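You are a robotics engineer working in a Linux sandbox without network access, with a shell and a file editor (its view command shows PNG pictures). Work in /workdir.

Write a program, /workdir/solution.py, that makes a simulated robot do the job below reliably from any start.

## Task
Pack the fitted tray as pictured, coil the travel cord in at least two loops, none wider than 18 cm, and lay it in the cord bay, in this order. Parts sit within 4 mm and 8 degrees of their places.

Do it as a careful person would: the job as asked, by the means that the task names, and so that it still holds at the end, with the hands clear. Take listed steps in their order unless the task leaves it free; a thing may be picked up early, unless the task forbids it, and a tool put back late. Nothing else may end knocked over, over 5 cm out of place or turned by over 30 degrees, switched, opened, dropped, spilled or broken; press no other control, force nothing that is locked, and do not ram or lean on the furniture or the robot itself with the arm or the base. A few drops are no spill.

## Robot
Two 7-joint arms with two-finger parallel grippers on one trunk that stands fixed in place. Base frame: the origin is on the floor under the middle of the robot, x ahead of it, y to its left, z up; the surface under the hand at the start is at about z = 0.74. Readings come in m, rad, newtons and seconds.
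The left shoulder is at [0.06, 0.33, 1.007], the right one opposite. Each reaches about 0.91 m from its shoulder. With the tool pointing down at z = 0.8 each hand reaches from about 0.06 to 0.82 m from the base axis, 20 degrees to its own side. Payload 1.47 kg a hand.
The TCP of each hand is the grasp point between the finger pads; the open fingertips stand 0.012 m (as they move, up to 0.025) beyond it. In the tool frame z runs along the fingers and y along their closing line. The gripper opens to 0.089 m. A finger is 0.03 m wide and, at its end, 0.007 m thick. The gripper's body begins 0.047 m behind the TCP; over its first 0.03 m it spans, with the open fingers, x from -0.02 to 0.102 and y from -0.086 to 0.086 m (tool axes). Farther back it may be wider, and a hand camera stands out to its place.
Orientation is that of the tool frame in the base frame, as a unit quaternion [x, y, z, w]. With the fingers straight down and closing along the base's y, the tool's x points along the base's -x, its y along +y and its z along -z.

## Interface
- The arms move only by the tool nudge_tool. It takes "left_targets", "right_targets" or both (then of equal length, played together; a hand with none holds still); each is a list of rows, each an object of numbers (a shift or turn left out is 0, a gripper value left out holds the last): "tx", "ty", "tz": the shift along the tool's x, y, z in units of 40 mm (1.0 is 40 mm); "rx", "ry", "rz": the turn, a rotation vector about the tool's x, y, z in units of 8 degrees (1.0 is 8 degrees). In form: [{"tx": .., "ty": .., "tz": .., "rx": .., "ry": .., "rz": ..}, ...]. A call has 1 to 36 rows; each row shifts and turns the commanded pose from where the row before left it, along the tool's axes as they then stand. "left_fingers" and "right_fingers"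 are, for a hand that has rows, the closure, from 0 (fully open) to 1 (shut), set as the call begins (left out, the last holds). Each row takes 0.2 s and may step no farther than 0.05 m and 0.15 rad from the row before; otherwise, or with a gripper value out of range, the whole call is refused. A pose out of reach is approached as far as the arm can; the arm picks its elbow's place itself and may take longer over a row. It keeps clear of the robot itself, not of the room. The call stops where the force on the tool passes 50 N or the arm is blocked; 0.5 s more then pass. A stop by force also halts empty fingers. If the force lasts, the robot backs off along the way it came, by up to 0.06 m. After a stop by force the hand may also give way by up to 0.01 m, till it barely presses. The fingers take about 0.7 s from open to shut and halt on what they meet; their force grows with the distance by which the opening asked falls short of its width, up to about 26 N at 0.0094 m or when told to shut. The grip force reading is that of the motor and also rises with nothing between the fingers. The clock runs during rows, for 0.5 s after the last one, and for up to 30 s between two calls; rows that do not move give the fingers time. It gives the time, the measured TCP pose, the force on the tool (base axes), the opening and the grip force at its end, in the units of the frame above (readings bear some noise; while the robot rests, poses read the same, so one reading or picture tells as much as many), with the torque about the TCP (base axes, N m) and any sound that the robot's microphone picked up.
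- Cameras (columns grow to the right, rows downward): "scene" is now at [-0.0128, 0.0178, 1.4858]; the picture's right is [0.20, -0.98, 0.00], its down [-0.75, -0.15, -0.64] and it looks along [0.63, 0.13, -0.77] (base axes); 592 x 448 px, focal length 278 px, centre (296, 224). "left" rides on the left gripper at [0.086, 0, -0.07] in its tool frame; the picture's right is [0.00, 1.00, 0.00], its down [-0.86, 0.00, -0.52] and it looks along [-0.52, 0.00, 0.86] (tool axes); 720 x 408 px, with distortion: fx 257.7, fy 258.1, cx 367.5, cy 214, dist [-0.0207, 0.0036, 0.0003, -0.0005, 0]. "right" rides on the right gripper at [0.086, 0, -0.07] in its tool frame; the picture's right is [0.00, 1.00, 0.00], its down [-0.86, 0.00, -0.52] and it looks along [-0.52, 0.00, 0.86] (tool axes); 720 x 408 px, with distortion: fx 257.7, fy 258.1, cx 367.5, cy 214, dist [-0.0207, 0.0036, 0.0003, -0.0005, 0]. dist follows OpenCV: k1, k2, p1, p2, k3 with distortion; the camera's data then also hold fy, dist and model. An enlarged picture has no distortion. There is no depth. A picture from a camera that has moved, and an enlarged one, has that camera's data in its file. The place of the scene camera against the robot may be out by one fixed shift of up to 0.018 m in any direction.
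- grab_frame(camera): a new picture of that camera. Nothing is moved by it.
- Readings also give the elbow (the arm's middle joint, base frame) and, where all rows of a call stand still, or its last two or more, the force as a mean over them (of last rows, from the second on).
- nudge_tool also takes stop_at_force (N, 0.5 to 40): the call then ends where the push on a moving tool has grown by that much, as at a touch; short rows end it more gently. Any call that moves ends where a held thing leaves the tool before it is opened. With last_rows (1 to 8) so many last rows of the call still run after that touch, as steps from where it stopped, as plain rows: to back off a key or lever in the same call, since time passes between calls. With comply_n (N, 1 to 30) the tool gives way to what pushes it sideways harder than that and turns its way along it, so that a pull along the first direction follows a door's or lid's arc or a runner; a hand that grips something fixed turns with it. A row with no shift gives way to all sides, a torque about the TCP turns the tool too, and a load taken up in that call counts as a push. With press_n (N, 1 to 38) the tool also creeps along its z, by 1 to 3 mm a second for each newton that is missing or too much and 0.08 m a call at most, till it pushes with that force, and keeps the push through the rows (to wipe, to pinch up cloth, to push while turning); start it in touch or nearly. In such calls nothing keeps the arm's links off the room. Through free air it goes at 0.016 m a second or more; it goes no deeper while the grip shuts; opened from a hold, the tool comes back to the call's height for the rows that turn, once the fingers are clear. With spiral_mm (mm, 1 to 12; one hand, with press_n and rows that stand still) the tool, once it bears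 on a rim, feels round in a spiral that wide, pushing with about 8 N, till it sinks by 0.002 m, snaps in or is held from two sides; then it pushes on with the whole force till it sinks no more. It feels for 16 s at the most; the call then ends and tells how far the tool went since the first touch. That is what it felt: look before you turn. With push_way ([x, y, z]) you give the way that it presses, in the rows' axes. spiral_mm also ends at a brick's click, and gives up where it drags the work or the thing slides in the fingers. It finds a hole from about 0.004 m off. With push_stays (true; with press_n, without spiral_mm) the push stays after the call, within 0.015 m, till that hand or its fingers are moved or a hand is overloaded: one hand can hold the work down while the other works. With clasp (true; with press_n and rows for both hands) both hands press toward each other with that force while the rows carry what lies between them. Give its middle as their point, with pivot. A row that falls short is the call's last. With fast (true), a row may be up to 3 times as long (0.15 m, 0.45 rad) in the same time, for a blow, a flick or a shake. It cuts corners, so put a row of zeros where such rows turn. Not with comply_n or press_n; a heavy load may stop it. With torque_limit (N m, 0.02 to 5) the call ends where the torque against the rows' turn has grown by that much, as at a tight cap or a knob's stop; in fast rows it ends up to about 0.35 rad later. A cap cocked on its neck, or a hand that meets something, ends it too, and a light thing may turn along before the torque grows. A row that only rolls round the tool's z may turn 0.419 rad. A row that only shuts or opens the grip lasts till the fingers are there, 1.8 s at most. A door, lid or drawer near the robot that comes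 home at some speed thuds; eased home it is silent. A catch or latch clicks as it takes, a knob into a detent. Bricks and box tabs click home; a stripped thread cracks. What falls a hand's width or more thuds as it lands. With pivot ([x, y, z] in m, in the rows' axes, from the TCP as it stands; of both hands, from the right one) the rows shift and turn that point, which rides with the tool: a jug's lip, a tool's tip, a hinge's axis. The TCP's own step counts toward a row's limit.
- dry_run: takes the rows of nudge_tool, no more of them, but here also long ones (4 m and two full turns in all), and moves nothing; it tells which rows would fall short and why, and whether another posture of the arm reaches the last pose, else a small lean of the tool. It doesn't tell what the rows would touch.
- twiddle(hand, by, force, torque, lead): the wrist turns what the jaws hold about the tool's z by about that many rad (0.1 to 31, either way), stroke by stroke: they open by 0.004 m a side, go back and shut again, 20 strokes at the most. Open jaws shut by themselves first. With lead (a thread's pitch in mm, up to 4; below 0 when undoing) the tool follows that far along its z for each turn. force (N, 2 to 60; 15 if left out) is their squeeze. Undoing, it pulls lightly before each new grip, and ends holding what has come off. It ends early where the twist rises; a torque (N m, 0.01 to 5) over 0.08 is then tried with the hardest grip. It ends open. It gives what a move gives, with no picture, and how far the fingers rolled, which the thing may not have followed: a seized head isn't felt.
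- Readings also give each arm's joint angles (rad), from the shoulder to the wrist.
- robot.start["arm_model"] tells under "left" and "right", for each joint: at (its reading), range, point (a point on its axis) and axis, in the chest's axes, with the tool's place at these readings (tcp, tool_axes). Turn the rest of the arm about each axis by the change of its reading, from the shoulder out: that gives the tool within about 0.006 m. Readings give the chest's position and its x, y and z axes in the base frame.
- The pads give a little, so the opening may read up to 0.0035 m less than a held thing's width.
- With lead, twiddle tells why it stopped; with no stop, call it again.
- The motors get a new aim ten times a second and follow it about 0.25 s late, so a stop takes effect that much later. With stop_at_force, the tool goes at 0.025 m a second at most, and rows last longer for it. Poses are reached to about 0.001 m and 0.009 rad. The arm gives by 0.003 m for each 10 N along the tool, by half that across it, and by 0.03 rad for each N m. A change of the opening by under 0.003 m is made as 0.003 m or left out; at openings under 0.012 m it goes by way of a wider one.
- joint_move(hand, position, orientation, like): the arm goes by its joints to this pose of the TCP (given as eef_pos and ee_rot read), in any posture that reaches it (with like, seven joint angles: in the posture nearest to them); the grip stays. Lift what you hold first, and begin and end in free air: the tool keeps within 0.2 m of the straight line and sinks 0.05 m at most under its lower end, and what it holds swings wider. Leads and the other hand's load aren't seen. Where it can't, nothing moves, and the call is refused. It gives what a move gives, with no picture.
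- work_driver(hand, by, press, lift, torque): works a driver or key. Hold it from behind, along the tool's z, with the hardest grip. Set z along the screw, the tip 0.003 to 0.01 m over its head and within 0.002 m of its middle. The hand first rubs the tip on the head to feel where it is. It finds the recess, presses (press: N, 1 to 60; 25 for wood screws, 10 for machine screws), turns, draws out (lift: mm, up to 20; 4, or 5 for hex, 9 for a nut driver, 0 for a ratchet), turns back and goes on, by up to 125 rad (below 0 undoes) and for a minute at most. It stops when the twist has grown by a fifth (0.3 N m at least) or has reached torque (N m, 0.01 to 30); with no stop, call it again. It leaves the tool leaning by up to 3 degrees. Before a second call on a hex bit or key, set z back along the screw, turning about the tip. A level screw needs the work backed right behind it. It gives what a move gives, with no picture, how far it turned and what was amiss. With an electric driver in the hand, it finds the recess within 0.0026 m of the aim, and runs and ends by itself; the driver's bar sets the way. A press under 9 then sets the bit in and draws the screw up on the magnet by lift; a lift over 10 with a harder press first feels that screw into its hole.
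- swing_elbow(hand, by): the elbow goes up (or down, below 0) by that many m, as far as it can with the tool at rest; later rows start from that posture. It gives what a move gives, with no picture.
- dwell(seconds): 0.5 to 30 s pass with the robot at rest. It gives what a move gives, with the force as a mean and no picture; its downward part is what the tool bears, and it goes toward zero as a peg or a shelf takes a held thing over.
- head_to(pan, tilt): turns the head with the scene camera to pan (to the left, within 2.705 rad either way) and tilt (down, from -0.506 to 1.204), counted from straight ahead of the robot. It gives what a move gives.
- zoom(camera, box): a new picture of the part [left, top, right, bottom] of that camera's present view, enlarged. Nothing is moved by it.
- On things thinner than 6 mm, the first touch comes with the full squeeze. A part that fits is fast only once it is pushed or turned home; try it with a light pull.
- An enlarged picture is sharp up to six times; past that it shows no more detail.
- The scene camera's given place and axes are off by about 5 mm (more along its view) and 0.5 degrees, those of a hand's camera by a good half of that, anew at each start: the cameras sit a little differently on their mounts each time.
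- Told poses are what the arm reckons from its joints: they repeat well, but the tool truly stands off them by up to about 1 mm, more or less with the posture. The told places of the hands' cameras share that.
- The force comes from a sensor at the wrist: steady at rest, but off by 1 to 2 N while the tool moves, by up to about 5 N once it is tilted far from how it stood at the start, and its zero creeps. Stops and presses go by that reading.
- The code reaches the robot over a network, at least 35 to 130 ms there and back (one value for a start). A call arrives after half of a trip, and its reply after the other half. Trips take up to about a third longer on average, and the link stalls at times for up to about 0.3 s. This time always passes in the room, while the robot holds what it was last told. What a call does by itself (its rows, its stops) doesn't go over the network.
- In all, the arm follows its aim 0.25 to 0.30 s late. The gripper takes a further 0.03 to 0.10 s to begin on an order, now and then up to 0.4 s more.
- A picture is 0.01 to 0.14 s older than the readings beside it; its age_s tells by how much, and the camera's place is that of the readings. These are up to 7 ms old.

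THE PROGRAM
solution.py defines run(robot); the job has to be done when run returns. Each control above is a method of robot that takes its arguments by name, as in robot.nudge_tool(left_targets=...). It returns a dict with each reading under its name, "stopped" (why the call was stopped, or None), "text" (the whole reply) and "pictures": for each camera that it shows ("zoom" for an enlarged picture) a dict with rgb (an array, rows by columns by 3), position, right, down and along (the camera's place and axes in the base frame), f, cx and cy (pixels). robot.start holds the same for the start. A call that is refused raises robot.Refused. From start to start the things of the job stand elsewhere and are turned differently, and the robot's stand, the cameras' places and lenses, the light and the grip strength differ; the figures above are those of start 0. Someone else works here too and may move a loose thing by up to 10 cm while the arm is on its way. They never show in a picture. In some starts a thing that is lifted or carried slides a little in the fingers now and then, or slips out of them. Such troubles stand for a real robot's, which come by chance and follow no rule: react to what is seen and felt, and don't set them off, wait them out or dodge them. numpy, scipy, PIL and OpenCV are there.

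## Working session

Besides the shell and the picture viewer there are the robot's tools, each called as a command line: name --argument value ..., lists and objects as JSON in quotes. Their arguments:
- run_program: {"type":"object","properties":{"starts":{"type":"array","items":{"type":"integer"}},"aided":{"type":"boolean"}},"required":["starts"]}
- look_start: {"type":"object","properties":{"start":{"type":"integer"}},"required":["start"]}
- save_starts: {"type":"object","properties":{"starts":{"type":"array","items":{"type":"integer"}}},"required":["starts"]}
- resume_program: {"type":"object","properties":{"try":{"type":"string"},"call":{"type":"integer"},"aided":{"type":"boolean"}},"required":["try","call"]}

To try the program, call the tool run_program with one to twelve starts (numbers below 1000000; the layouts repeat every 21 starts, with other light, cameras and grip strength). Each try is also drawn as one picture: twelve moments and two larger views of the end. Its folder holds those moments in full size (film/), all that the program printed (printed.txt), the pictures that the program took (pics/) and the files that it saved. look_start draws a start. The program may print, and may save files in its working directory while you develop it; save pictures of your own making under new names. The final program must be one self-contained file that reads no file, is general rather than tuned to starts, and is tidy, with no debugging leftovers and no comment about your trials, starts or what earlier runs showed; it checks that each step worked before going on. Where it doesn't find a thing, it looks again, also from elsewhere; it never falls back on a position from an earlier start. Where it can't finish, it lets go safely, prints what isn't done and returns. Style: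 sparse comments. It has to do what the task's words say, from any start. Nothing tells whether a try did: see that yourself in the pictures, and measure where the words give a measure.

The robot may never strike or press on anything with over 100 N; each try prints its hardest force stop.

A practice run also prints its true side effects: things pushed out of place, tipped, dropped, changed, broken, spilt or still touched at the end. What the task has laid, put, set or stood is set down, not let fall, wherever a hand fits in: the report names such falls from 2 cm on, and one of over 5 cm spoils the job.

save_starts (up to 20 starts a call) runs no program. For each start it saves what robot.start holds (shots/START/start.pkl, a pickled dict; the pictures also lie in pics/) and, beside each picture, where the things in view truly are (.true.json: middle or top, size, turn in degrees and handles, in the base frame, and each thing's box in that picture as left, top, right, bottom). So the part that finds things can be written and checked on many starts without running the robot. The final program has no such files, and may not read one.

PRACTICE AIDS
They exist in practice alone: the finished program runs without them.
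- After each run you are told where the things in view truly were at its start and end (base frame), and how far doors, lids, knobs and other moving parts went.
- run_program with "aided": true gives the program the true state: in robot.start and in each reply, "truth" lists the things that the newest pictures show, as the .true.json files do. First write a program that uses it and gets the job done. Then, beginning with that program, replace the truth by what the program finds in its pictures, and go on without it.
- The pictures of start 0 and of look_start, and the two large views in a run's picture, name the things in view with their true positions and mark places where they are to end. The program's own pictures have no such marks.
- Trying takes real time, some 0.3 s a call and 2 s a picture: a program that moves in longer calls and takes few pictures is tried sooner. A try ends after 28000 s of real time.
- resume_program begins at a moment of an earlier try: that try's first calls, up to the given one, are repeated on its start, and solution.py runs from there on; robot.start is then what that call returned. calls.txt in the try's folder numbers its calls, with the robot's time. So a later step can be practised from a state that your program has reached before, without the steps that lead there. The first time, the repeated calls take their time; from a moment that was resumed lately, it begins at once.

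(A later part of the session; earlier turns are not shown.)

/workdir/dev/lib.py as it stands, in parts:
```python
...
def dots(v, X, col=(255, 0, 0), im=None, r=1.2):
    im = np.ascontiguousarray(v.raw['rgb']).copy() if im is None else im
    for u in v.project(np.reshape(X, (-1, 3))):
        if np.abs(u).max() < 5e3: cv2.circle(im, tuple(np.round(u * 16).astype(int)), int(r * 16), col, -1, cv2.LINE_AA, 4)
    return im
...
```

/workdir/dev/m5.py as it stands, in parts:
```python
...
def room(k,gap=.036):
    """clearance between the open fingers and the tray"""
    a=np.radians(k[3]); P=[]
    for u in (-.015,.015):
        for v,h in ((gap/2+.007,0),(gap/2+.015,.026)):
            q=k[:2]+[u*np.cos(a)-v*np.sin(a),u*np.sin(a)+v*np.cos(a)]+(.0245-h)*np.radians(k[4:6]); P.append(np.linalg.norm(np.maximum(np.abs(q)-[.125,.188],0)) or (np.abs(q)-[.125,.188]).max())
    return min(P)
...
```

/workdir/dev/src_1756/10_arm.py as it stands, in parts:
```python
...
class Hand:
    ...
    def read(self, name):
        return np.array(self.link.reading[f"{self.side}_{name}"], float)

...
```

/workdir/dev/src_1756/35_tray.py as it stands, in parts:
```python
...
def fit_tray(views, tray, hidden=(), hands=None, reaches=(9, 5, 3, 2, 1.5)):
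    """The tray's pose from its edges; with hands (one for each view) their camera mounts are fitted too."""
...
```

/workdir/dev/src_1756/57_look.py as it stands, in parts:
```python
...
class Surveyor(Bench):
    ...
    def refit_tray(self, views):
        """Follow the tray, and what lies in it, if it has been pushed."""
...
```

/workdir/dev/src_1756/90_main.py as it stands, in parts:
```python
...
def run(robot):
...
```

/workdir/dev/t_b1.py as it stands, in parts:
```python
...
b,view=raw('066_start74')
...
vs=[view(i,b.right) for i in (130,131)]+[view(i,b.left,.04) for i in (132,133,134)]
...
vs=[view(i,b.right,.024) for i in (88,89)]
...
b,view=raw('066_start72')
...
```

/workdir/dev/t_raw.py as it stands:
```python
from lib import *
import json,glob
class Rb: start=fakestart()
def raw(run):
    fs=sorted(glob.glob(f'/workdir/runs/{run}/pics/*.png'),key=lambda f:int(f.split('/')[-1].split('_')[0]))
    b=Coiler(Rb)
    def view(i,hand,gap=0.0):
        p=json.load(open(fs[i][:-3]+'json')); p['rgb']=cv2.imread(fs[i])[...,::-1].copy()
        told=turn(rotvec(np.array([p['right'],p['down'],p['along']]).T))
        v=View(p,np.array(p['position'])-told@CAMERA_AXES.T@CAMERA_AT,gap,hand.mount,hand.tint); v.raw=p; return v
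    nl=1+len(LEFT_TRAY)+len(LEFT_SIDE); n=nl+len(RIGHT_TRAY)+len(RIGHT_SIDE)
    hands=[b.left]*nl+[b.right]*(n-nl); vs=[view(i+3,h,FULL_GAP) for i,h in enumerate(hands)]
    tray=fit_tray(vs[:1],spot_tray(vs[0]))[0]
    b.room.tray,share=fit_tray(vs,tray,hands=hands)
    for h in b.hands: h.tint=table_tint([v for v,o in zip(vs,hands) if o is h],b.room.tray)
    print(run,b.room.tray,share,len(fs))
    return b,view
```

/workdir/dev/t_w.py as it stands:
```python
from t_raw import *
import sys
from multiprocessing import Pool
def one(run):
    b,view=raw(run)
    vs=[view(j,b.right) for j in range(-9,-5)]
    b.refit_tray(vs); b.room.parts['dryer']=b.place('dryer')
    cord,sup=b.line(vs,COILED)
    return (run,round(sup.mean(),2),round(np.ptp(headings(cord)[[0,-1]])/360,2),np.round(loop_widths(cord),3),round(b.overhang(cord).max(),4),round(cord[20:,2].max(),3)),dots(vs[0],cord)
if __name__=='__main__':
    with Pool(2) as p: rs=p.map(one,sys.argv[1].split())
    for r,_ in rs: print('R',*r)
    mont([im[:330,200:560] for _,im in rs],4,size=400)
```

run_program --starts '[94,95,96,97,98,99,121,122,123,124,125,131]'

```text
start 94: the program ran to its end; ended at 1199 s after 607 calls; force stops 0; side effects: none; picture: runs/072_start94/film.png
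truly, at the start (base frame, m): blue travel dryer middle [0.731, 0.453, 0.761], turned -92.0 degrees; diffuser bowl middle [0.618, -0.211, 0.768], turned 171.0 degrees; styling nozzle middle [0.914, -0.169, 0.767], turned -166.0 degrees; plug adapter middle [0.529, -0.276, 0.76], turned 6.0 degrees; heat spray middle [0.369, -0.21, 0.775], turned -81.0 degrees; round brush middle [0.736, -0.207, 0.755], turned -87.0 degrees; heat spray cap middle [0.544, -0.343, 0.752], turned -55.0 degrees; travel cord middle [0.511, 0.258, 0.743]; cord bay top [0.586, 0.012, 0.745], turned -90.0 degrees; travel dryer plug middle [0.465, -0.223, 0.748], turned -180.0 degrees; fitted tray middle [0.625, 0.11, 0.762], turned -90.0 degrees; lint filter middle [0.5, -0.44, 0.749], turned -90.0 degrees; motor carrier middle [0.6, -0.43, 0.752], turned -90.0 degrees
truly, at the end (base frame, m): blue travel dryer middle [0.593, 0.196, 0.781], turned -88.0 degrees; diffuser bowl middle [0.632, 0.158, 0.773], turned -174.0 degrees; styling nozzle middle [0.713, 0.259, 0.772], turned -89.0 degrees; plug adapter middle [0.712, 0.193, 0.765], turned 90.0 degrees; heat spray middle [0.712, 0.137, 0.78], turned -83.0 degrees; round brush middle [0.707, 0.013, 0.761], turned -90.0 degrees; heat spray cap middle [0.712, 0.137, 0.807], turned -30.0 degrees; travel cord middle [0.563, 0.015, 0.758]; cord bay top [0.582, 0.012, 0.745], turned -91.0 degrees; lint filter middle [0.5, -0.44, 0.749], turned -90.0 degrees; filter cap middle [0.5, -0.53, 0.752], turned -90.0 degrees; motor carrier middle [0.6, -0.43, 0.752], turned -90.0 degrees; fan rotor middle [0.6, -0.53, 0.753], turned -90.0 degrees
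Stopped because the cord is not seen in two small loops. Not done: cord

start 95: the program ran to its end; ended at 890 s after 486 calls; force stops 0; side effects: none; picture: runs/072_start95/film.png
truly, at the start (base frame, m): blue travel dryer middle [0.781, 0.403, 0.761], turned -92.0 degrees; diffuser bowl middle [0.634, -0.249, 0.768], turned 3.0 degrees; styling nozzle middle [0.747, -0.175, 0.767], turned -87.0 degrees; plug adapter middle [0.902, -0.194, 0.76], turned 40.0 degrees; heat spray middle [0.497, -0.353, 0.775], turned -110.0 degrees; round brush middle [0.817, -0.302, 0.755], turned -101.0 degrees; heat spray cap middle [0.689, -0.367, 0.752], turned -67.0 degrees; travel cord middle [0.561, 0.208, 0.743]; cord bay top [0.636, -0.038, 0.745], turned -90.0 degrees; travel dryer plug middle [0.515, -0.273, 0.748], turned -180.0 degrees; fitted tray middle [0.675, 0.06, 0.762], turned -90.0 degrees; lint filter middle [0.55, -0.49, 0.749], turned -90.0 degrees
truly, at the end (base frame, m): blue travel dryer middle [0.646, 0.148, 0.781], turned -88.0 degrees; diffuser bowl middle [0.686, 0.109, 0.773], turned 18.0 degrees; styling nozzle middle [0.766, 0.209, 0.772], turned -90.0 degrees; plug adapter middle [0.765, 0.145, 0.765], turned -90.0 degrees; heat spray middle [0.766, 0.087, 0.78], turned -112.0 degrees; round brush middle [0.763, -0.036, 0.76], turned -90.0 degrees; heat spray cap middle [0.766, 0.087, 0.807], turned -67.0 degrees; travel cord middle [0.63, -0.04, 0.755]; cord bay top [0.636, -0.038, 0.745], turned -90.0 degrees; lint filter middle [0.55, -0.49, 0.749], turned -90.0 degrees; filter cap middle [0.55, -0.58, 0.752], turned -90.0 degrees
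The tray is packed and the cord is coiled in its bay.

start 96: the program ran to its end; ended at 914 s after 484 calls; force stops 0; side effects: none; picture: runs/072_start96/film.png
truly, at the start (base frame, m): blue travel dryer middle [0.731, 0.403, 0.761], turned -92.0 degrees; diffuser bowl middle [0.62, -0.274, 0.768], turned -87.0 degrees; styling nozzle middle [0.833, -0.231, 0.767], turned -122.0 degrees; plug adapter middle [0.457, -0.399, 0.76], turned 71.0 degrees; heat spray middle [0.573, -0.383, 0.775], turned 20.0 degrees; round brush middle [0.759, -0.227, 0.755], turned -92.0 degrees; heat spray cap middle [0.662, -0.194, 0.752], turned 82.0 degrees; travel cord middle [0.511, 0.208, 0.743]; cord bay top [0.586, -0.038, 0.745], turned -90.0 degrees; travel dryer plug middle [0.465, -0.273, 0.748], turned -180.0 degrees; fitted tray middle [0.625, 0.06, 0.762], turned -90.0 degrees; lint filter middle [0.5, -0.49, 0.749], turned -90.0 degrees; motor carrier middle [0.6, -0.48, 0.752], turned -90.0 degrees
truly, at the end (base frame, m): blue travel dryer middle [0.597, 0.152, 0.781], turned -91.0 degrees; diffuser bowl middle [0.635, 0.109, 0.773], turned -88.0 degrees; styling nozzle middle [0.716, 0.209, 0.772], turned -91.0 degrees; plug adapter middle [0.715, 0.144, 0.765], turned 90.0 degrees; heat spray middle [0.715, 0.087, 0.78], turned 4.0 degrees; round brush middle [0.709, -0.037, 0.761], turned -91.0 degrees; heat spray cap middle [0.715, 0.087, 0.807], turned 96.0 degrees; travel cord middle [0.575, -0.045, 0.753]; cord bay top [0.583, -0.037, 0.745], turned -91.0 degrees; lint filter middle [0.5, -0.49, 0.749], turned -90.0 degrees; filter cap middle [0.5, -0.58, 0.752], turned -90.0 degrees; motor carrier middle [0.6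, -0.48, 0.752], turned -90.0 degrees; fan rotor middle [0.6, -0.58, 0.753], turned -90.0 degrees
The tray is packed and the cord is coiled in its bay.

start 97: the program ran to its end; ended at 1195 s after 635 calls; force stops 0; side effects: none; picture: runs/072_start97/film.png
truly, at the start (base frame, m): blue travel dryer middle [0.731, 0.453, 0.761], turned -92.0 degrees; diffuser bowl middle [0.659, -0.323, 0.768], turned 82.0 degrees; styling nozzle middle [0.655, -0.201, 0.767], turned -118.0 degrees; plug adapter middle [0.413, -0.319, 0.76], turned -8.0 degrees; heat spray middle [0.53, -0.355, 0.775], turned 98.0 degrees; round brush middle [0.738, -0.179, 0.755], turned -89.0 degrees; heat spray cap middle [0.845, -0.186, 0.752], turned -34.0 degrees; travel cord middle [0.511, 0.258, 0.743]; cord bay top [0.586, 0.012, 0.745], turned -90.0 degrees; fitted tray middle [0.625, 0.11, 0.762], turned -90.0 degrees; filter cap middle [0.5, -0.53, 0.752], turned -90.0 degrees; lint filter middle [0.5, -0.44, 0.749], turned -90.0 degrees; fan rotor middle [0.6, -0.53, 0.753], turned -90.0 degrees; outlet grille middle [0.495, -0.85, 0.749], turned -90.0 degrees; fan motor middle [0.59, -0.85, 0.771], turned -90.0 degrees; motor carrier middle [0.6, -0.43, 0.752], turned -90.0 degrees
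truly, at the end (base frame, m): blue travel dryer middle [0.589, 0.197, 0.781], turned -91.0 degrees; diffuser bowl middle [0.627, 0.155, 0.773], turned 93.0 degrees; styling nozzle middle [0.711, 0.253, 0.772], turned -93.0 degrees; plug adapter middle [0.709, 0.189, 0.765], turned 88.0 degrees; heat spray middle [0.706, 0.131, 0.78], turned 69.0 degrees; round brush middle [0.699, 0.008, 0.761], turned -92.0 degrees; heat spray cap middle [0.706, 0.131, 0.807], turned -21.0 degrees; travel cord middle [0.565, 0.004, 0.757]; cord bay top [0.573, 0.01, 0.745], turned -92.0 degrees; lint filter middle [0.5, -0.44, 0.749], turned -90.0 degrees; filter cap middle [0.5, -0.53, 0.752], turned -90.0 degrees; motor carrier middle [0.6, -0.43, 0.752], turned -90.0 degrees; fan rotor middle [0.6, -0.53, 0.753], turned -90.0 degrees
the diffuser has been moved
Stopped because a strand still lies on the bay's wall. Not done: cord

start 98: the program ran to its end; ended at 870 s after 452 calls; force stops 0; side effects: none; picture: runs/072_start98/film.png
truly, at the start (base frame, m): blue travel dryer middle [0.731, 0.453, 0.761], turned -92.0 degrees; diffuser bowl middle [0.697, -0.241, 0.768], turned -95.0 degrees; styling nozzle middle [0.57, -0.201, 0.767], turned -123.0 degrees; plug adapter middle [0.551, -0.282, 0.76], turned 26.0 degrees; heat spray middle [0.802, -0.305, 0.775], turned 33.0 degrees; round brush middle [0.858, -0.176, 0.755], turned -58.0 degrees; heat spray cap middle [0.688, -0.364, 0.752], turned -52.0 degrees; travel cord middle [0.511, 0.258, 0.743]; cord bay top [0.586, 0.012, 0.745], turned -90.0 degrees; travel dryer plug middle [0.465, -0.223, 0.748], turned -180.0 degrees; lint filter middle [0.5, -0.44, 0.749], turned -90.0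 degrees; motor carrier middle [0.6, -0.43, 0.752], turned -90.0 degrees; mica sleeve middle [0.7, -0.44, 0.771], turned -90.0 degrees; filter cap middle [0.5, -0.53, 0.752], turned -90.0 degrees; fan rotor middle [0.6, -0.53, 0.753], turned -90.0 degrees; fitted tray middle [0.625, 0.11, 0.762], turned -90.0 degrees
truly, at the end (base frame, m): blue travel dryer middle [0.594, 0.198, 0.781], turned -92.0 degrees; diffuser bowl middle [0.634, 0.154, 0.773], turned -81.0 degrees; styling nozzle middle [0.715, 0.255, 0.772], turned -91.0 degrees; plug adapter middle [0.715, 0.189, 0.765], turned 89.0 degrees; heat spray middle [0.714, 0.133, 0.78], turned 47.0 degrees; round brush middle [0.708, 0.007, 0.761], turned -91.0 degrees; heat spray cap middle [0.714, 0.133, 0.807], turned 8.0 degrees; travel cord middle [0.571, 0.003, 0.753]; cord bay top [0.581, 0.009, 0.745], turned -91.0 degrees; lint filter middle [0.5, -0.44, 0.749], turned -90.0 degrees; filter cap middle [0.5, -0.53, 0.752], turned -90.0 degrees; motor carrier middle [0.6, -0.43, 0.752], turned -90.0 degrees; fan rotor middle [0.6, -0.53, 0.753], turned -90.0 degrees
The tray is packed and the cord is coiled in its bay.

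start 99: the program ran to its end; ended at 915 s after 491 calls; force stops 0; side effects: none; picture: runs/072_start99/film.png
truly, at the start (base frame, m): blue travel dryer middle [0.731, 0.453, 0.761], turned -92.0 degrees; diffuser bowl middle [0.602, -0.184, 0.768], turned -93.0 degrees; styling nozzle middle [0.875, -0.156, 0.767], turned 63.0 degrees; plug adapter middle [0.458, -0.357, 0.76], turned -66.0 degrees; heat spray middle [0.676, -0.38, 0.775], turned 6.0 degrees; round brush middle [0.753, -0.204, 0.755], turned -97.0 degrees; heat spray cap middle [0.601, -0.287, 0.752], turned -93.0 degrees; travel cord middle [0.511, 0.258, 0.743]; cord bay top [0.586, 0.012, 0.745], turned -90.0 degrees; travel dryer plug middle [0.465, -0.223, 0.748], turned -180.0 degrees; lint filter middle [0.5, -0.44, 0.749], turned -90.0 degrees; motor carrier middle [0.6, -0.43, 0.752], turned -90.0 degrees; fitted tray middle [0.625, 0.11, 0.762], turned -90.0 degrees; filter cap middle [0.5, -0.53, 0.752], turned -90.0 degrees
truly, at the end (base frame, m): blue travel dryer middle [0.594, 0.2, 0.781], turned -91.0 degrees; diffuser bowl middle [0.633, 0.156, 0.773], turned -94.0 degrees; styling nozzle middle [0.712, 0.257, 0.772], turned 84.0 degrees; plug adapter middle [0.713, 0.193, 0.765], turned -91.0 degrees; heat spray middle [0.713, 0.136, 0.78], turned 111.0 degrees; round brush middle [0.708, 0.012, 0.761], turned -90.0 degrees; heat spray cap middle [0.713, 0.136, 0.807], turned -64.0 degrees; travel cord middle [0.568, 0.008, 0.755]; cord bay top [0.582, 0.011, 0.745], turned -91.0 degrees; lint filter middle [0.5, -0.44, 0.749], turned -90.0 degrees; filter cap middle [0.5, -0.53, 0.752], turned -90.0 degrees; motor carrier middle [0.6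, -0.43, 0.752], turned -90.0 degrees; fan rotor middle [0.6, -0.53, 0.753], turned -90.0 degrees
the grip on the adapter is wrong
the adapter slipped out of the fingers
The tray is packed and the cord is coiled in its bay.

start 121: the program ran to its end; ended at 1140 s after 638 calls; force stops 0; side effects: none; picture: runs/072_start121/film.png
truly, at the start (base frame, m): blue travel dryer middle [0.731, 0.403, 0.761], turned -92.0 degrees; diffuser bowl middle [0.849, -0.205, 0.768], turned -71.0 degrees; styling nozzle middle [0.407, -0.372, 0.767], turned -173.0 degrees; plug adapter middle [0.572, -0.27, 0.76], turned -60.0 degrees; heat spray middle [0.68, -0.224, 0.775], turned 29.0 degrees; round brush middle [0.759, -0.255, 0.755], turned -90.0 degrees; heat spray cap middle [0.812, -0.332, 0.752], turned 171.0 degrees; travel cord middle [0.511, 0.208, 0.743]; cord bay top [0.586, -0.038, 0.745], turned -90.0 degrees; travel dryer plug middle [0.465, -0.273, 0.748], turned -180.0 degrees; lint filter middle [0.5, -0.49, 0.749], turned -90.0 degrees; motor carrier middle [0.6, -0.48, 0.752], turned -90.0 degrees; fitted tray middle [0.625, 0.06, 0.762], turned -90.0 degrees; filter cap middle [0.5, -0.58, 0.752], turned -90.0 degrees; mica sleeve middle [0.7, -0.49, 0.771], turned -90.0 degrees; fan rotor middle [0.6, -0.58, 0.753], turned -90.0 degrees
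truly, at the end (base frame, m): blue travel dryer middle [0.589, 0.148, 0.781], turned -92.0 degrees; diffuser bowl middle [0.629, 0.107, 0.773], turned -72.0 degrees; styling nozzle middle [0.712, 0.205, 0.772], turned -88.0 degrees; plug adapter middle [0.709, 0.141, 0.765], turned -92.0 degrees; heat spray middle [0.708, 0.083, 0.78], turned 57.0 degrees; round brush middle [0.697, -0.042, 0.761], turned -92.0 degrees; heat spray cap middle [0.708, 0.083, 0.807], turned -146.0 degrees; travel cord middle [0.564, -0.022, 0.754]; cord bay top [0.574, -0.038, 0.745], turned -92.0 degrees; lint filter middle [0.5, -0.49, 0.749], turned -90.0 degrees; filter cap middle [0.5, -0.58, 0.752], turned -90.0 degrees; motor carrier middle [0.6, -0.48, 0.752], turned -90.0 degrees; fan rotor middle [0.6, -0.58, 0.753], turned -90.0 degrees
The tray is packed and the cord is coiled in its bay.

start 122: the program ran to its end; ended at 897 s after 485 calls; force stops 0; side effects: none; picture: runs/072_start122/film.png
truly, at the start (base frame, m): blue travel dryer middle [0.731, 0.453, 0.761], turned -92.0 degrees; diffuser bowl middle [0.651, -0.207, 0.768], turned -57.0 degrees; styling nozzle middle [0.547, -0.264, 0.767], turned -78.0 degrees; plug adapter middle [0.86, -0.163, 0.76], turned 63.0 degrees; heat spray middle [0.807, -0.328, 0.775], turned -85.0 degrees; round brush middle [0.749, -0.199, 0.755], turned -89.0 degrees; heat spray cap middle [0.518, -0.379, 0.752], turned -129.0 degrees; travel cord middle [0.511, 0.258, 0.743]; cord bay top [0.586, 0.012, 0.745], turned -90.0 degrees; travel dryer plug middle [0.465, -0.223, 0.748], turned -180.0 degrees; lint filter middle [0.5, -0.44, 0.749], turned -90.0 degrees; motor carrier middle [0.6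, -0.43, 0.752], turned -90.0 degrees; fitted tray middle [0.625, 0.11, 0.762], turned -90.0 degrees; filter cap middle [0.5, -0.53, 0.752], turned -90.0 degrees; mica sleeve middle [0.7, -0.44, 0.771], turned -90.0 degrees; fan rotor middle [0.6, -0.53, 0.753], turned -90.0 degrees
truly, at the end (base frame, m): blue travel dryer middle [0.595, 0.199, 0.781], turned -90.0 degrees; diffuser bowl middle [0.634, 0.157, 0.773], turned -42.0 degrees; styling nozzle middle [0.714, 0.257, 0.772], turned -90.0 degrees; plug adapter middle [0.714, 0.193, 0.765], turned 89.0 degrees; heat spray middle [0.713, 0.136, 0.78], turned -52.0 degrees; round brush middle [0.707, 0.013, 0.761], turned -91.0 degrees; heat spray cap middle [0.713, 0.136, 0.807], turned -129.0 degrees; travel cord middle [0.572, 0.008, 0.753]; cord bay top [0.582, 0.011, 0.745], turned -91.0 degrees; lint filter middle [0.5, -0.44, 0.749], turned -90.0 degrees; filter cap middle [0.5, -0.53, 0.752], turned -90.0 degrees; motor carrier middle [0.6, -0.43, 0.752], turned -90.0 degrees; fan rotor middle [0.6, -0.53, 0.753], turned -90.0 degrees
The tray is packed and the cord is coiled in its bay.

start 123: the program ran to its end; ended at 969 s after 536 calls; force stops 0; side effects: none; picture: runs/072_start123/film.png
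truly, at the start (base frame, m): blue travel dryer middle [0.731, 0.403, 0.761], turned -92.0 degrees; diffuser bowl middle [0.864, -0.241, 0.768], turned -20.0 degrees; styling nozzle middle [0.707, -0.404, 0.767], turned -14.0 degrees; plug adapter middle [0.602, -0.345, 0.76], turned -95.0 degrees; heat spray middle [0.657, -0.293, 0.775], turned -138.0 degrees; round brush middle [0.741, -0.271, 0.755], turned -81.0 degrees; heat spray cap middle [0.499, -0.358, 0.752], turned -131.0 degrees; travel cord middle [0.511, 0.207, 0.743]; cord bay top [0.586, -0.038, 0.745], turned -90.0 degrees; lint filter middle [0.5, -0.49, 0.749], turned -90.0 degrees; motor carrier middle [0.6, -0.48, 0.752], turned -90.0 degrees; travel dryer plug middle [0.464, -0.273, 0.748], turned -180.0 degrees; filter cap middle [0.5, -0.58, 0.752], turned -90.0 degrees; mica sleeve middle [0.7, -0.49, 0.771], turned -90.0 degrees; fan rotor middle [0.6, -0.58, 0.753], turned -90.0 degrees; fitted tray middle [0.625, 0.06, 0.762], turned -90.0 degrees
truly, at the end (base frame, m): blue travel dryer middle [0.596, 0.152, 0.781], turned -91.0 degrees; diffuser bowl middle [0.637, 0.109, 0.773], turned 10.0 degrees; styling nozzle middle [0.716, 0.212, 0.772], turned -88.0 degrees; plug adapter middle [0.717, 0.145, 0.765], turned -90.0 degrees; heat spray middle [0.717, 0.089, 0.78], turned -153.0 degrees; round brush middle [0.714, -0.034, 0.761], turned -90.0 degrees; heat spray cap middle [0.717, 0.089, 0.807], turned -100.0 degrees; travel cord middle [0.58, -0.036, 0.757]; cord bay top [0.588, -0.037, 0.745], turned -90.0 degrees; lint filter middle [0.5, -0.49, 0.749], turned -90.0 degrees; filter cap middle [0.5, -0.58, 0.752], turned -90.0 degrees; motor carrier middle [0.6, -0.48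, 0.752], turned -90.0 degrees; fan rotor middle [0.6, -0.58, 0.753], turned -90.0 degrees
joint_move was refused: it found no way there; nothing moved
The tray is packed and the cord is coiled in its bay.

start 124: the program ran to its end; ended at 883 s after 488 calls; force stops 0; side effects: none; picture: runs/072_start124/film.png
truly, at the start (base frame, m): blue travel dryer middle [0.781, 0.403, 0.761], turned -92.0 degrees; diffuser bowl middle [0.713, -0.306, 0.768], turned -70.0 degrees; styling nozzle middle [0.658, -0.203, 0.767], turned -78.0 degrees; plug adapter middle [0.882, -0.173, 0.76], turned -18.0 degrees; heat spray middle [0.595, -0.349, 0.775], turned 21.0 degrees; round brush middle [0.83, -0.287, 0.755], turned -105.0 degrees; heat spray cap middle [0.754, -0.433, 0.752], turned 81.0 degrees; travel cord middle [0.561, 0.208, 0.743]; cord bay top [0.636, -0.038, 0.745], turned -90.0 degrees; travel dryer plug middle [0.515, -0.273, 0.748], turned -180.0 degrees; lint filter middle [0.55, -0.49, 0.749], turned -90.0 degrees; fitted tray middle [0.675, 0.06, 0.762], turned -90.0 degrees; motor carrier middle [0.65, -0.48, 0.752], turned -90.0 degrees; filter cap middle [0.55, -0.58, 0.752], turned -90.0 degrees; fan rotor middle [0.65, -0.58, 0.753], turned -90.0 degrees; mica sleeve middle [0.75, -0.49, 0.771], turned -90.0 degrees
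truly, at the end (base frame, m): blue travel dryer middle [0.65, 0.15, 0.781], turned -88.0 degrees; diffuser bowl middle [0.689, 0.109, 0.773], turned -56.0 degrees; styling nozzle middle [0.768, 0.212, 0.772], turned -92.0 degrees; plug adapter middle [0.768, 0.147, 0.765], turned -90.0 degrees; heat spray middle [0.768, 0.089, 0.78], turned 21.0 degrees; round brush middle [0.763, -0.035, 0.76], turned -90.0 degrees; heat spray cap middle [0.768, 0.089, 0.807], turned 63.0 degrees; travel cord middle [0.628, -0.044, 0.754]; cord bay top [0.638, -0.037, 0.745], turned -90.0 degrees; lint filter middle [0.55, -0.49, 0.749], turned -90.0 degrees; filter cap middle [0.55, -0.58, 0.752], turned -90.0 degrees
The tray is packed and the cord is coiled in its bay.

start 125: the program ran to its end; ended at 935 s after 507 calls; force stops 0; side effects: none; picture: runs/072_start125/film.png
truly, at the start (base frame, m): blue travel dryer middle [0.731, 0.403, 0.761], turned -92.0 degrees; diffuser bowl middle [0.575, -0.233, 0.768], turned 94.0 degrees; styling nozzle middle [0.549, -0.398, 0.767], turned -1.0 degrees; plug adapter middle [0.762, -0.282, 0.76], turned 41.0 degrees; heat spray middle [0.89, -0.344, 0.775], turned 1.0 degrees; round brush middle [0.682, -0.239, 0.755], turned -82.0 degrees; heat spray cap middle [0.632, -0.361, 0.752], turned -167.0 degrees; travel cord middle [0.511, 0.208, 0.743]; cord bay top [0.586, -0.038, 0.745], turned -90.0 degrees; lint filter middle [0.5, -0.49, 0.749], turned -90.0 degrees; motor carrier middle [0.6, -0.48, 0.752], turned -90.0 degrees; travel dryer plug middle [0.465, -0.273, 0.748], turned -180.0 degrees; filter cap middle [0.5, -0.58, 0.752], turned -90.0 degrees; mica sleeve middle [0.7, -0.49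, 0.771], turned -90.0 degrees; fan rotor middle [0.6, -0.58, 0.753], turned -90.0 degrees; heater coil middle [0.7, -0.58, 0.769], turned -90.0 degrees
truly, at the end (base frame, m): blue travel dryer middle [0.596, 0.151, 0.781], turned -91.0 degrees; diffuser bowl middle [0.634, 0.107, 0.773], turned 93.0 degrees; styling nozzle middle [0.714, 0.206, 0.772], turned -90.0 degrees; plug adapter middle [0.714, 0.144, 0.765], turned 89.0 degrees; heat spray middle [0.714, 0.086, 0.78], turned 90.0 degrees; round brush middle [0.705, -0.039, 0.761], turned -91.0 degrees; heat spray cap middle [0.714, 0.086, 0.807], turned -168.0 degrees; travel cord middle [0.571, -0.043, 0.754]; cord bay top [0.582, -0.038, 0.745], turned -91.0 degrees; lint filter middle [0.5, -0.49, 0.749], turned -90.0 degrees; filter cap middle [0.5, -0.58, 0.752], turned -90.0 degrees; motor carrier middle [0.6, -0.48, 0.752], turned -90.0 degrees; fan rotor middle [0.6, -0.58, 0.753], turned -90.0 degrees
the grip on the adapter is wrong
The tray is packed and the cord is coiled in its bay.

start 131: the program ran to its end; ended at 890 s after 495 calls; force stops 0; side effects: none; picture: runs/072_start131/film.png
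truly, at the start (base frame, m): blue travel dryer middle [0.781, 0.403, 0.761], turned -92.0 degrees; diffuser bowl middle [0.768, -0.321, 0.768], turned 85.0 degrees; styling nozzle middle [0.672, -0.244, 0.767], turned -92.0 degrees; plug adapter middle [0.589, -0.185, 0.76], turned -22.0 degrees; heat spray middle [0.655, -0.326, 0.775], turned 130.0 degrees; round brush middle [0.869, -0.265, 0.755], turned -75.0 degrees; heat spray cap middle [0.419, -0.399, 0.752], turned -164.0 degrees; travel cord middle [0.561, 0.208, 0.743]; cord bay top [0.636, -0.038, 0.745], turned -90.0 degrees; travel dryer plug middle [0.515, -0.273, 0.748], turned -180.0 degrees; fitted tray middle [0.675, 0.06, 0.762], turned -90.0 degrees; lint filter middle [0.55, -0.49, 0.749], turned -90.0 degrees
truly, at the end (base frame, m): blue travel dryer middle [0.645, 0.148, 0.781], turned -88.0 degrees; diffuser bowl middle [0.685, 0.106, 0.773], turned 100.0 degrees; styling nozzle middle [0.765, 0.208, 0.772], turned -91.0 degrees; plug adapter middle [0.765, 0.143, 0.765], turned -91.0 degrees; heat spray middle [0.765, 0.086, 0.78], turned 130.0 degrees; round brush middle [0.76, -0.037, 0.76], turned -90.0 degrees; heat spray cap middle [0.765, 0.086, 0.807], turned -134.0 degrees; travel cord middle [0.625, -0.048, 0.753]; cord bay top [0.634, -0.039, 0.745], turned -90.0 degrees; lint filter middle [0.55, -0.49, 0.749], turned -90.0 degrees; filter cap middle [0.55, -0.58, 0.752], turned -90.0 degrees
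The tray is packed and the cord is coiled in its bay.
```

```bash
cd /workdir; sed -i 's/range(-9,-5)/(range(-4,0) if "Stopped" in open(f"runs\/{run}\/printed.txt").read() else range(-9,-5))/' dev/t_w.py; python3 dev/t_w.py "$(for s in 94 95 96 97 98 99 121 122 123 124 125 131; do echo -n "072_start$s "; done)" | grep ^R
```

```text
multiprocessing.pool.RemoteTraceback: 
"""
Traceback (most recent call last):
  File "/workdir/dev/src/10_arm.py", line 71, in call
    reply = getattr(self.robot, control)(**arguments)
            ~~~~~~~^^^^^^^^^^^^^^^^^^^^^
AttributeError: type object 'Rb' has no attribute 'joint_move'

During handling of the above exception, another exception occurred:

Traceback (most recent call last):
  File "/workdir/dev/t_w.py", line 7, in one
    b.refit_tray(vs); b.room.parts['dryer']=b.place('dryer')
    ~~~~~~~~~~~~^^^^
  File "/workdir/dev/src/57_look.py", line 141, in refit_tray
    view, tray = self.overlook_tray()
                 ~~~~~~~~~~~~~~~~~~^^
  File "/workdir/dev/src/57_look.py", line 26, in overlook_tray
    view = self.glance(self.left, vec(*eye), vec(eye[0] + 0.03, eye[1], TABLE), 0)
  File "/workdir/dev/src/55_move.py", line 71, in glance
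    self.go(hand, p[i], R[i])
    ~~~~~~~^^^^^^^^^^^^^^^^^^
  File "/workdir/dev/src/55_move.py", line 53, in go
    self.park(self.left if hand is self.right else self.right)
    ~~~~~~~~~^^^^^^^^^^^^^^^^^^^^^^^^^^^^^^^^^^^^^^^^^^^^^^^^^
  File "/workdir/dev/src/55_move.py", line 49, in park
    self.travel(hand, vec(0.33, side, 1.08), aim())
    ~~~~~~~~~~~^^^^^^^^^^^^^^^^^^^^^^^^^^^^^^^^^^^^
  File "/workdir/dev/src/55_move.py", line 41, in travel
    hand.jump(goal[0], R, goal[1])
    ~~~~~~~~~^^^^^^^^^^^^^^^^^^^^^
  File "/workdir/dev/src/10_arm.py", line 129, in jump
    reply = self.link.call("joint_move", hand=self.side, position=np.array(p, float).tolist(),
  File "/workdir/dev/src/10_arm.py", line 72, in call
    except self.robot.Refused as refusal:
           ^^^^^^^^^^^^^^^^^^
AttributeError: type object 'Rb' has no attribute 'Refused'
"""

The above exception was the direct cause of the following exception:

Traceback (most recent call last):
  File "/workdir/dev/t_w.py", line 11, in <module>
    with Pool(2) as p: rs=p.map(one,sys.argv[1].split())
                          ~~~~~^^^^^^^^^^^^^^^^^^^^^^^^^
AttributeError: type object 'Rb' has no attribute 'Refused'
```

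View /tmp/a.png

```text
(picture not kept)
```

```bash
cd /workdir; python3 - <<'E'
s=open('dev/t_w.py').read()
s=s.replace("b.refit_tray(vs);","b.room.tray=max((fit_tray(vs,b.room.tray+d) for d in ((0,0,0),(-.005,0,-.015),(-.009,-.003,-.03))),key=lambda f:f[1])[0];")
s=s.replace("dots(vs[0],cord)","cv2.putText(dots(vs[0],cord,r=.7),run[9:],(205,25),0,.8,(255,0,0),2)")
open('dev/t_w.py','w').write(s)
E
rm /tmp/a.png; python3 dev/t_w.py "$(for s in 94 95 96 97 98 99 121 122 123 124 125 131; do echo -n "072_start$s "; done)" | grep ^R
```

```text
R 072_start94 0.75 2.01 [0.181 0.18 ] 0.0054 0.781
R 072_start95 0.84 2.31 [0.154 0.146] 0.0 0.767
R 072_start96 0.87 2.29 [0.148 0.154] 0.0 0.757
R 072_start97 0.88 2.23 [0.171 0.165] 0.0047 0.772
R 072_start98 0.84 2.33 [0.155 0.14 ] 0.0004 0.758
R 072_start99 0.85 2.25 [0.156 0.162] 0.0006 0.773
R 072_start121 0.84 2.05 [0.163 0.169] 0.0 0.762
R 072_start122 0.82 2.29 [0.154 0.139] 0.0 0.771
R 072_start123 0.86 2.29 [0.153 0.174] 0.0 0.772
R 072_start124 0.83 2.28 [0.142 0.165] 0.0004 0.758
R 072_start125 0.84 2.29 [0.153 0.136] 0.0 0.767
R 072_start131 0.86 2.26 [0.153 0.153] 0.001 0.768
```

View /tmp/a.png

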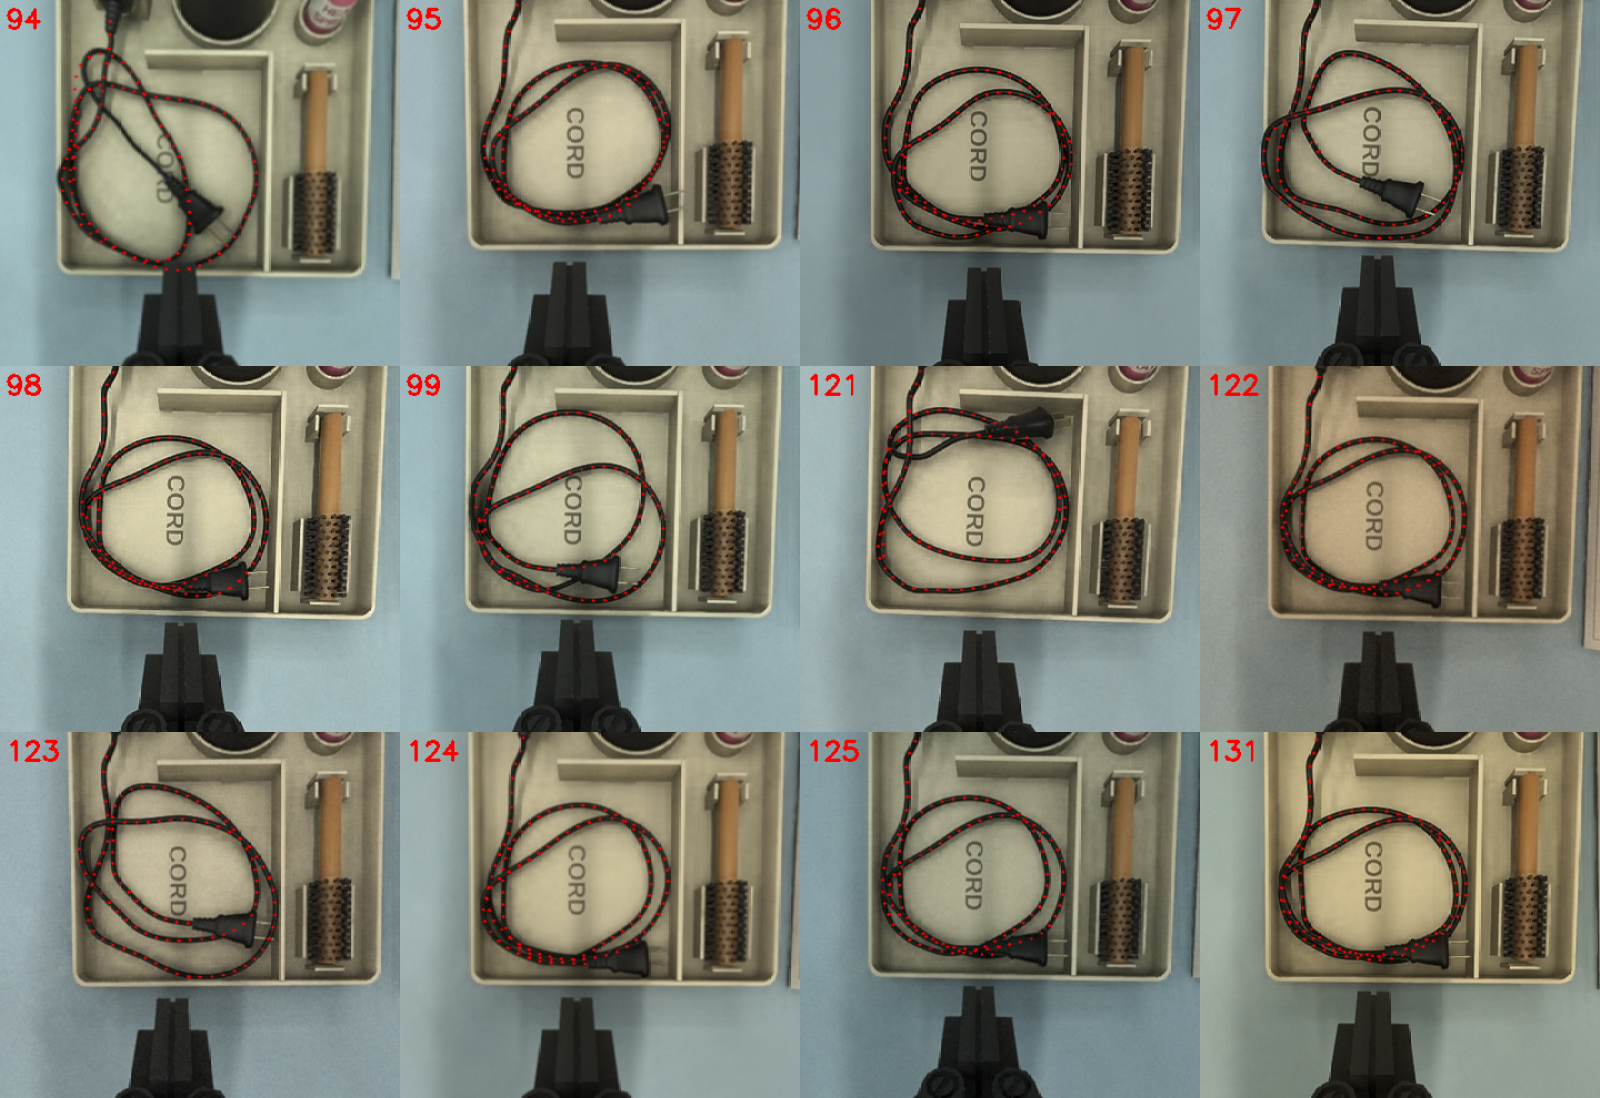

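```bash
cd /workdir; cmp solution.py runs/072_start131/solution.py && echo same; grep -n "^import\|^from" solution.py; grep -n -i "#.*\(start [0-9]\|trial\|run [0-9]\|debug\)\|truth\|np.save\|pickle" solution.py
```

```text
same
2:import collections
3:import contextlib
4:import itertools
6:import cv2
7:import numpy as np
8:from scipy.ndimage import gaussian_filter1d, maximum_filter1d
9:from scipy.spatial.transform import Rotation as Rot
```

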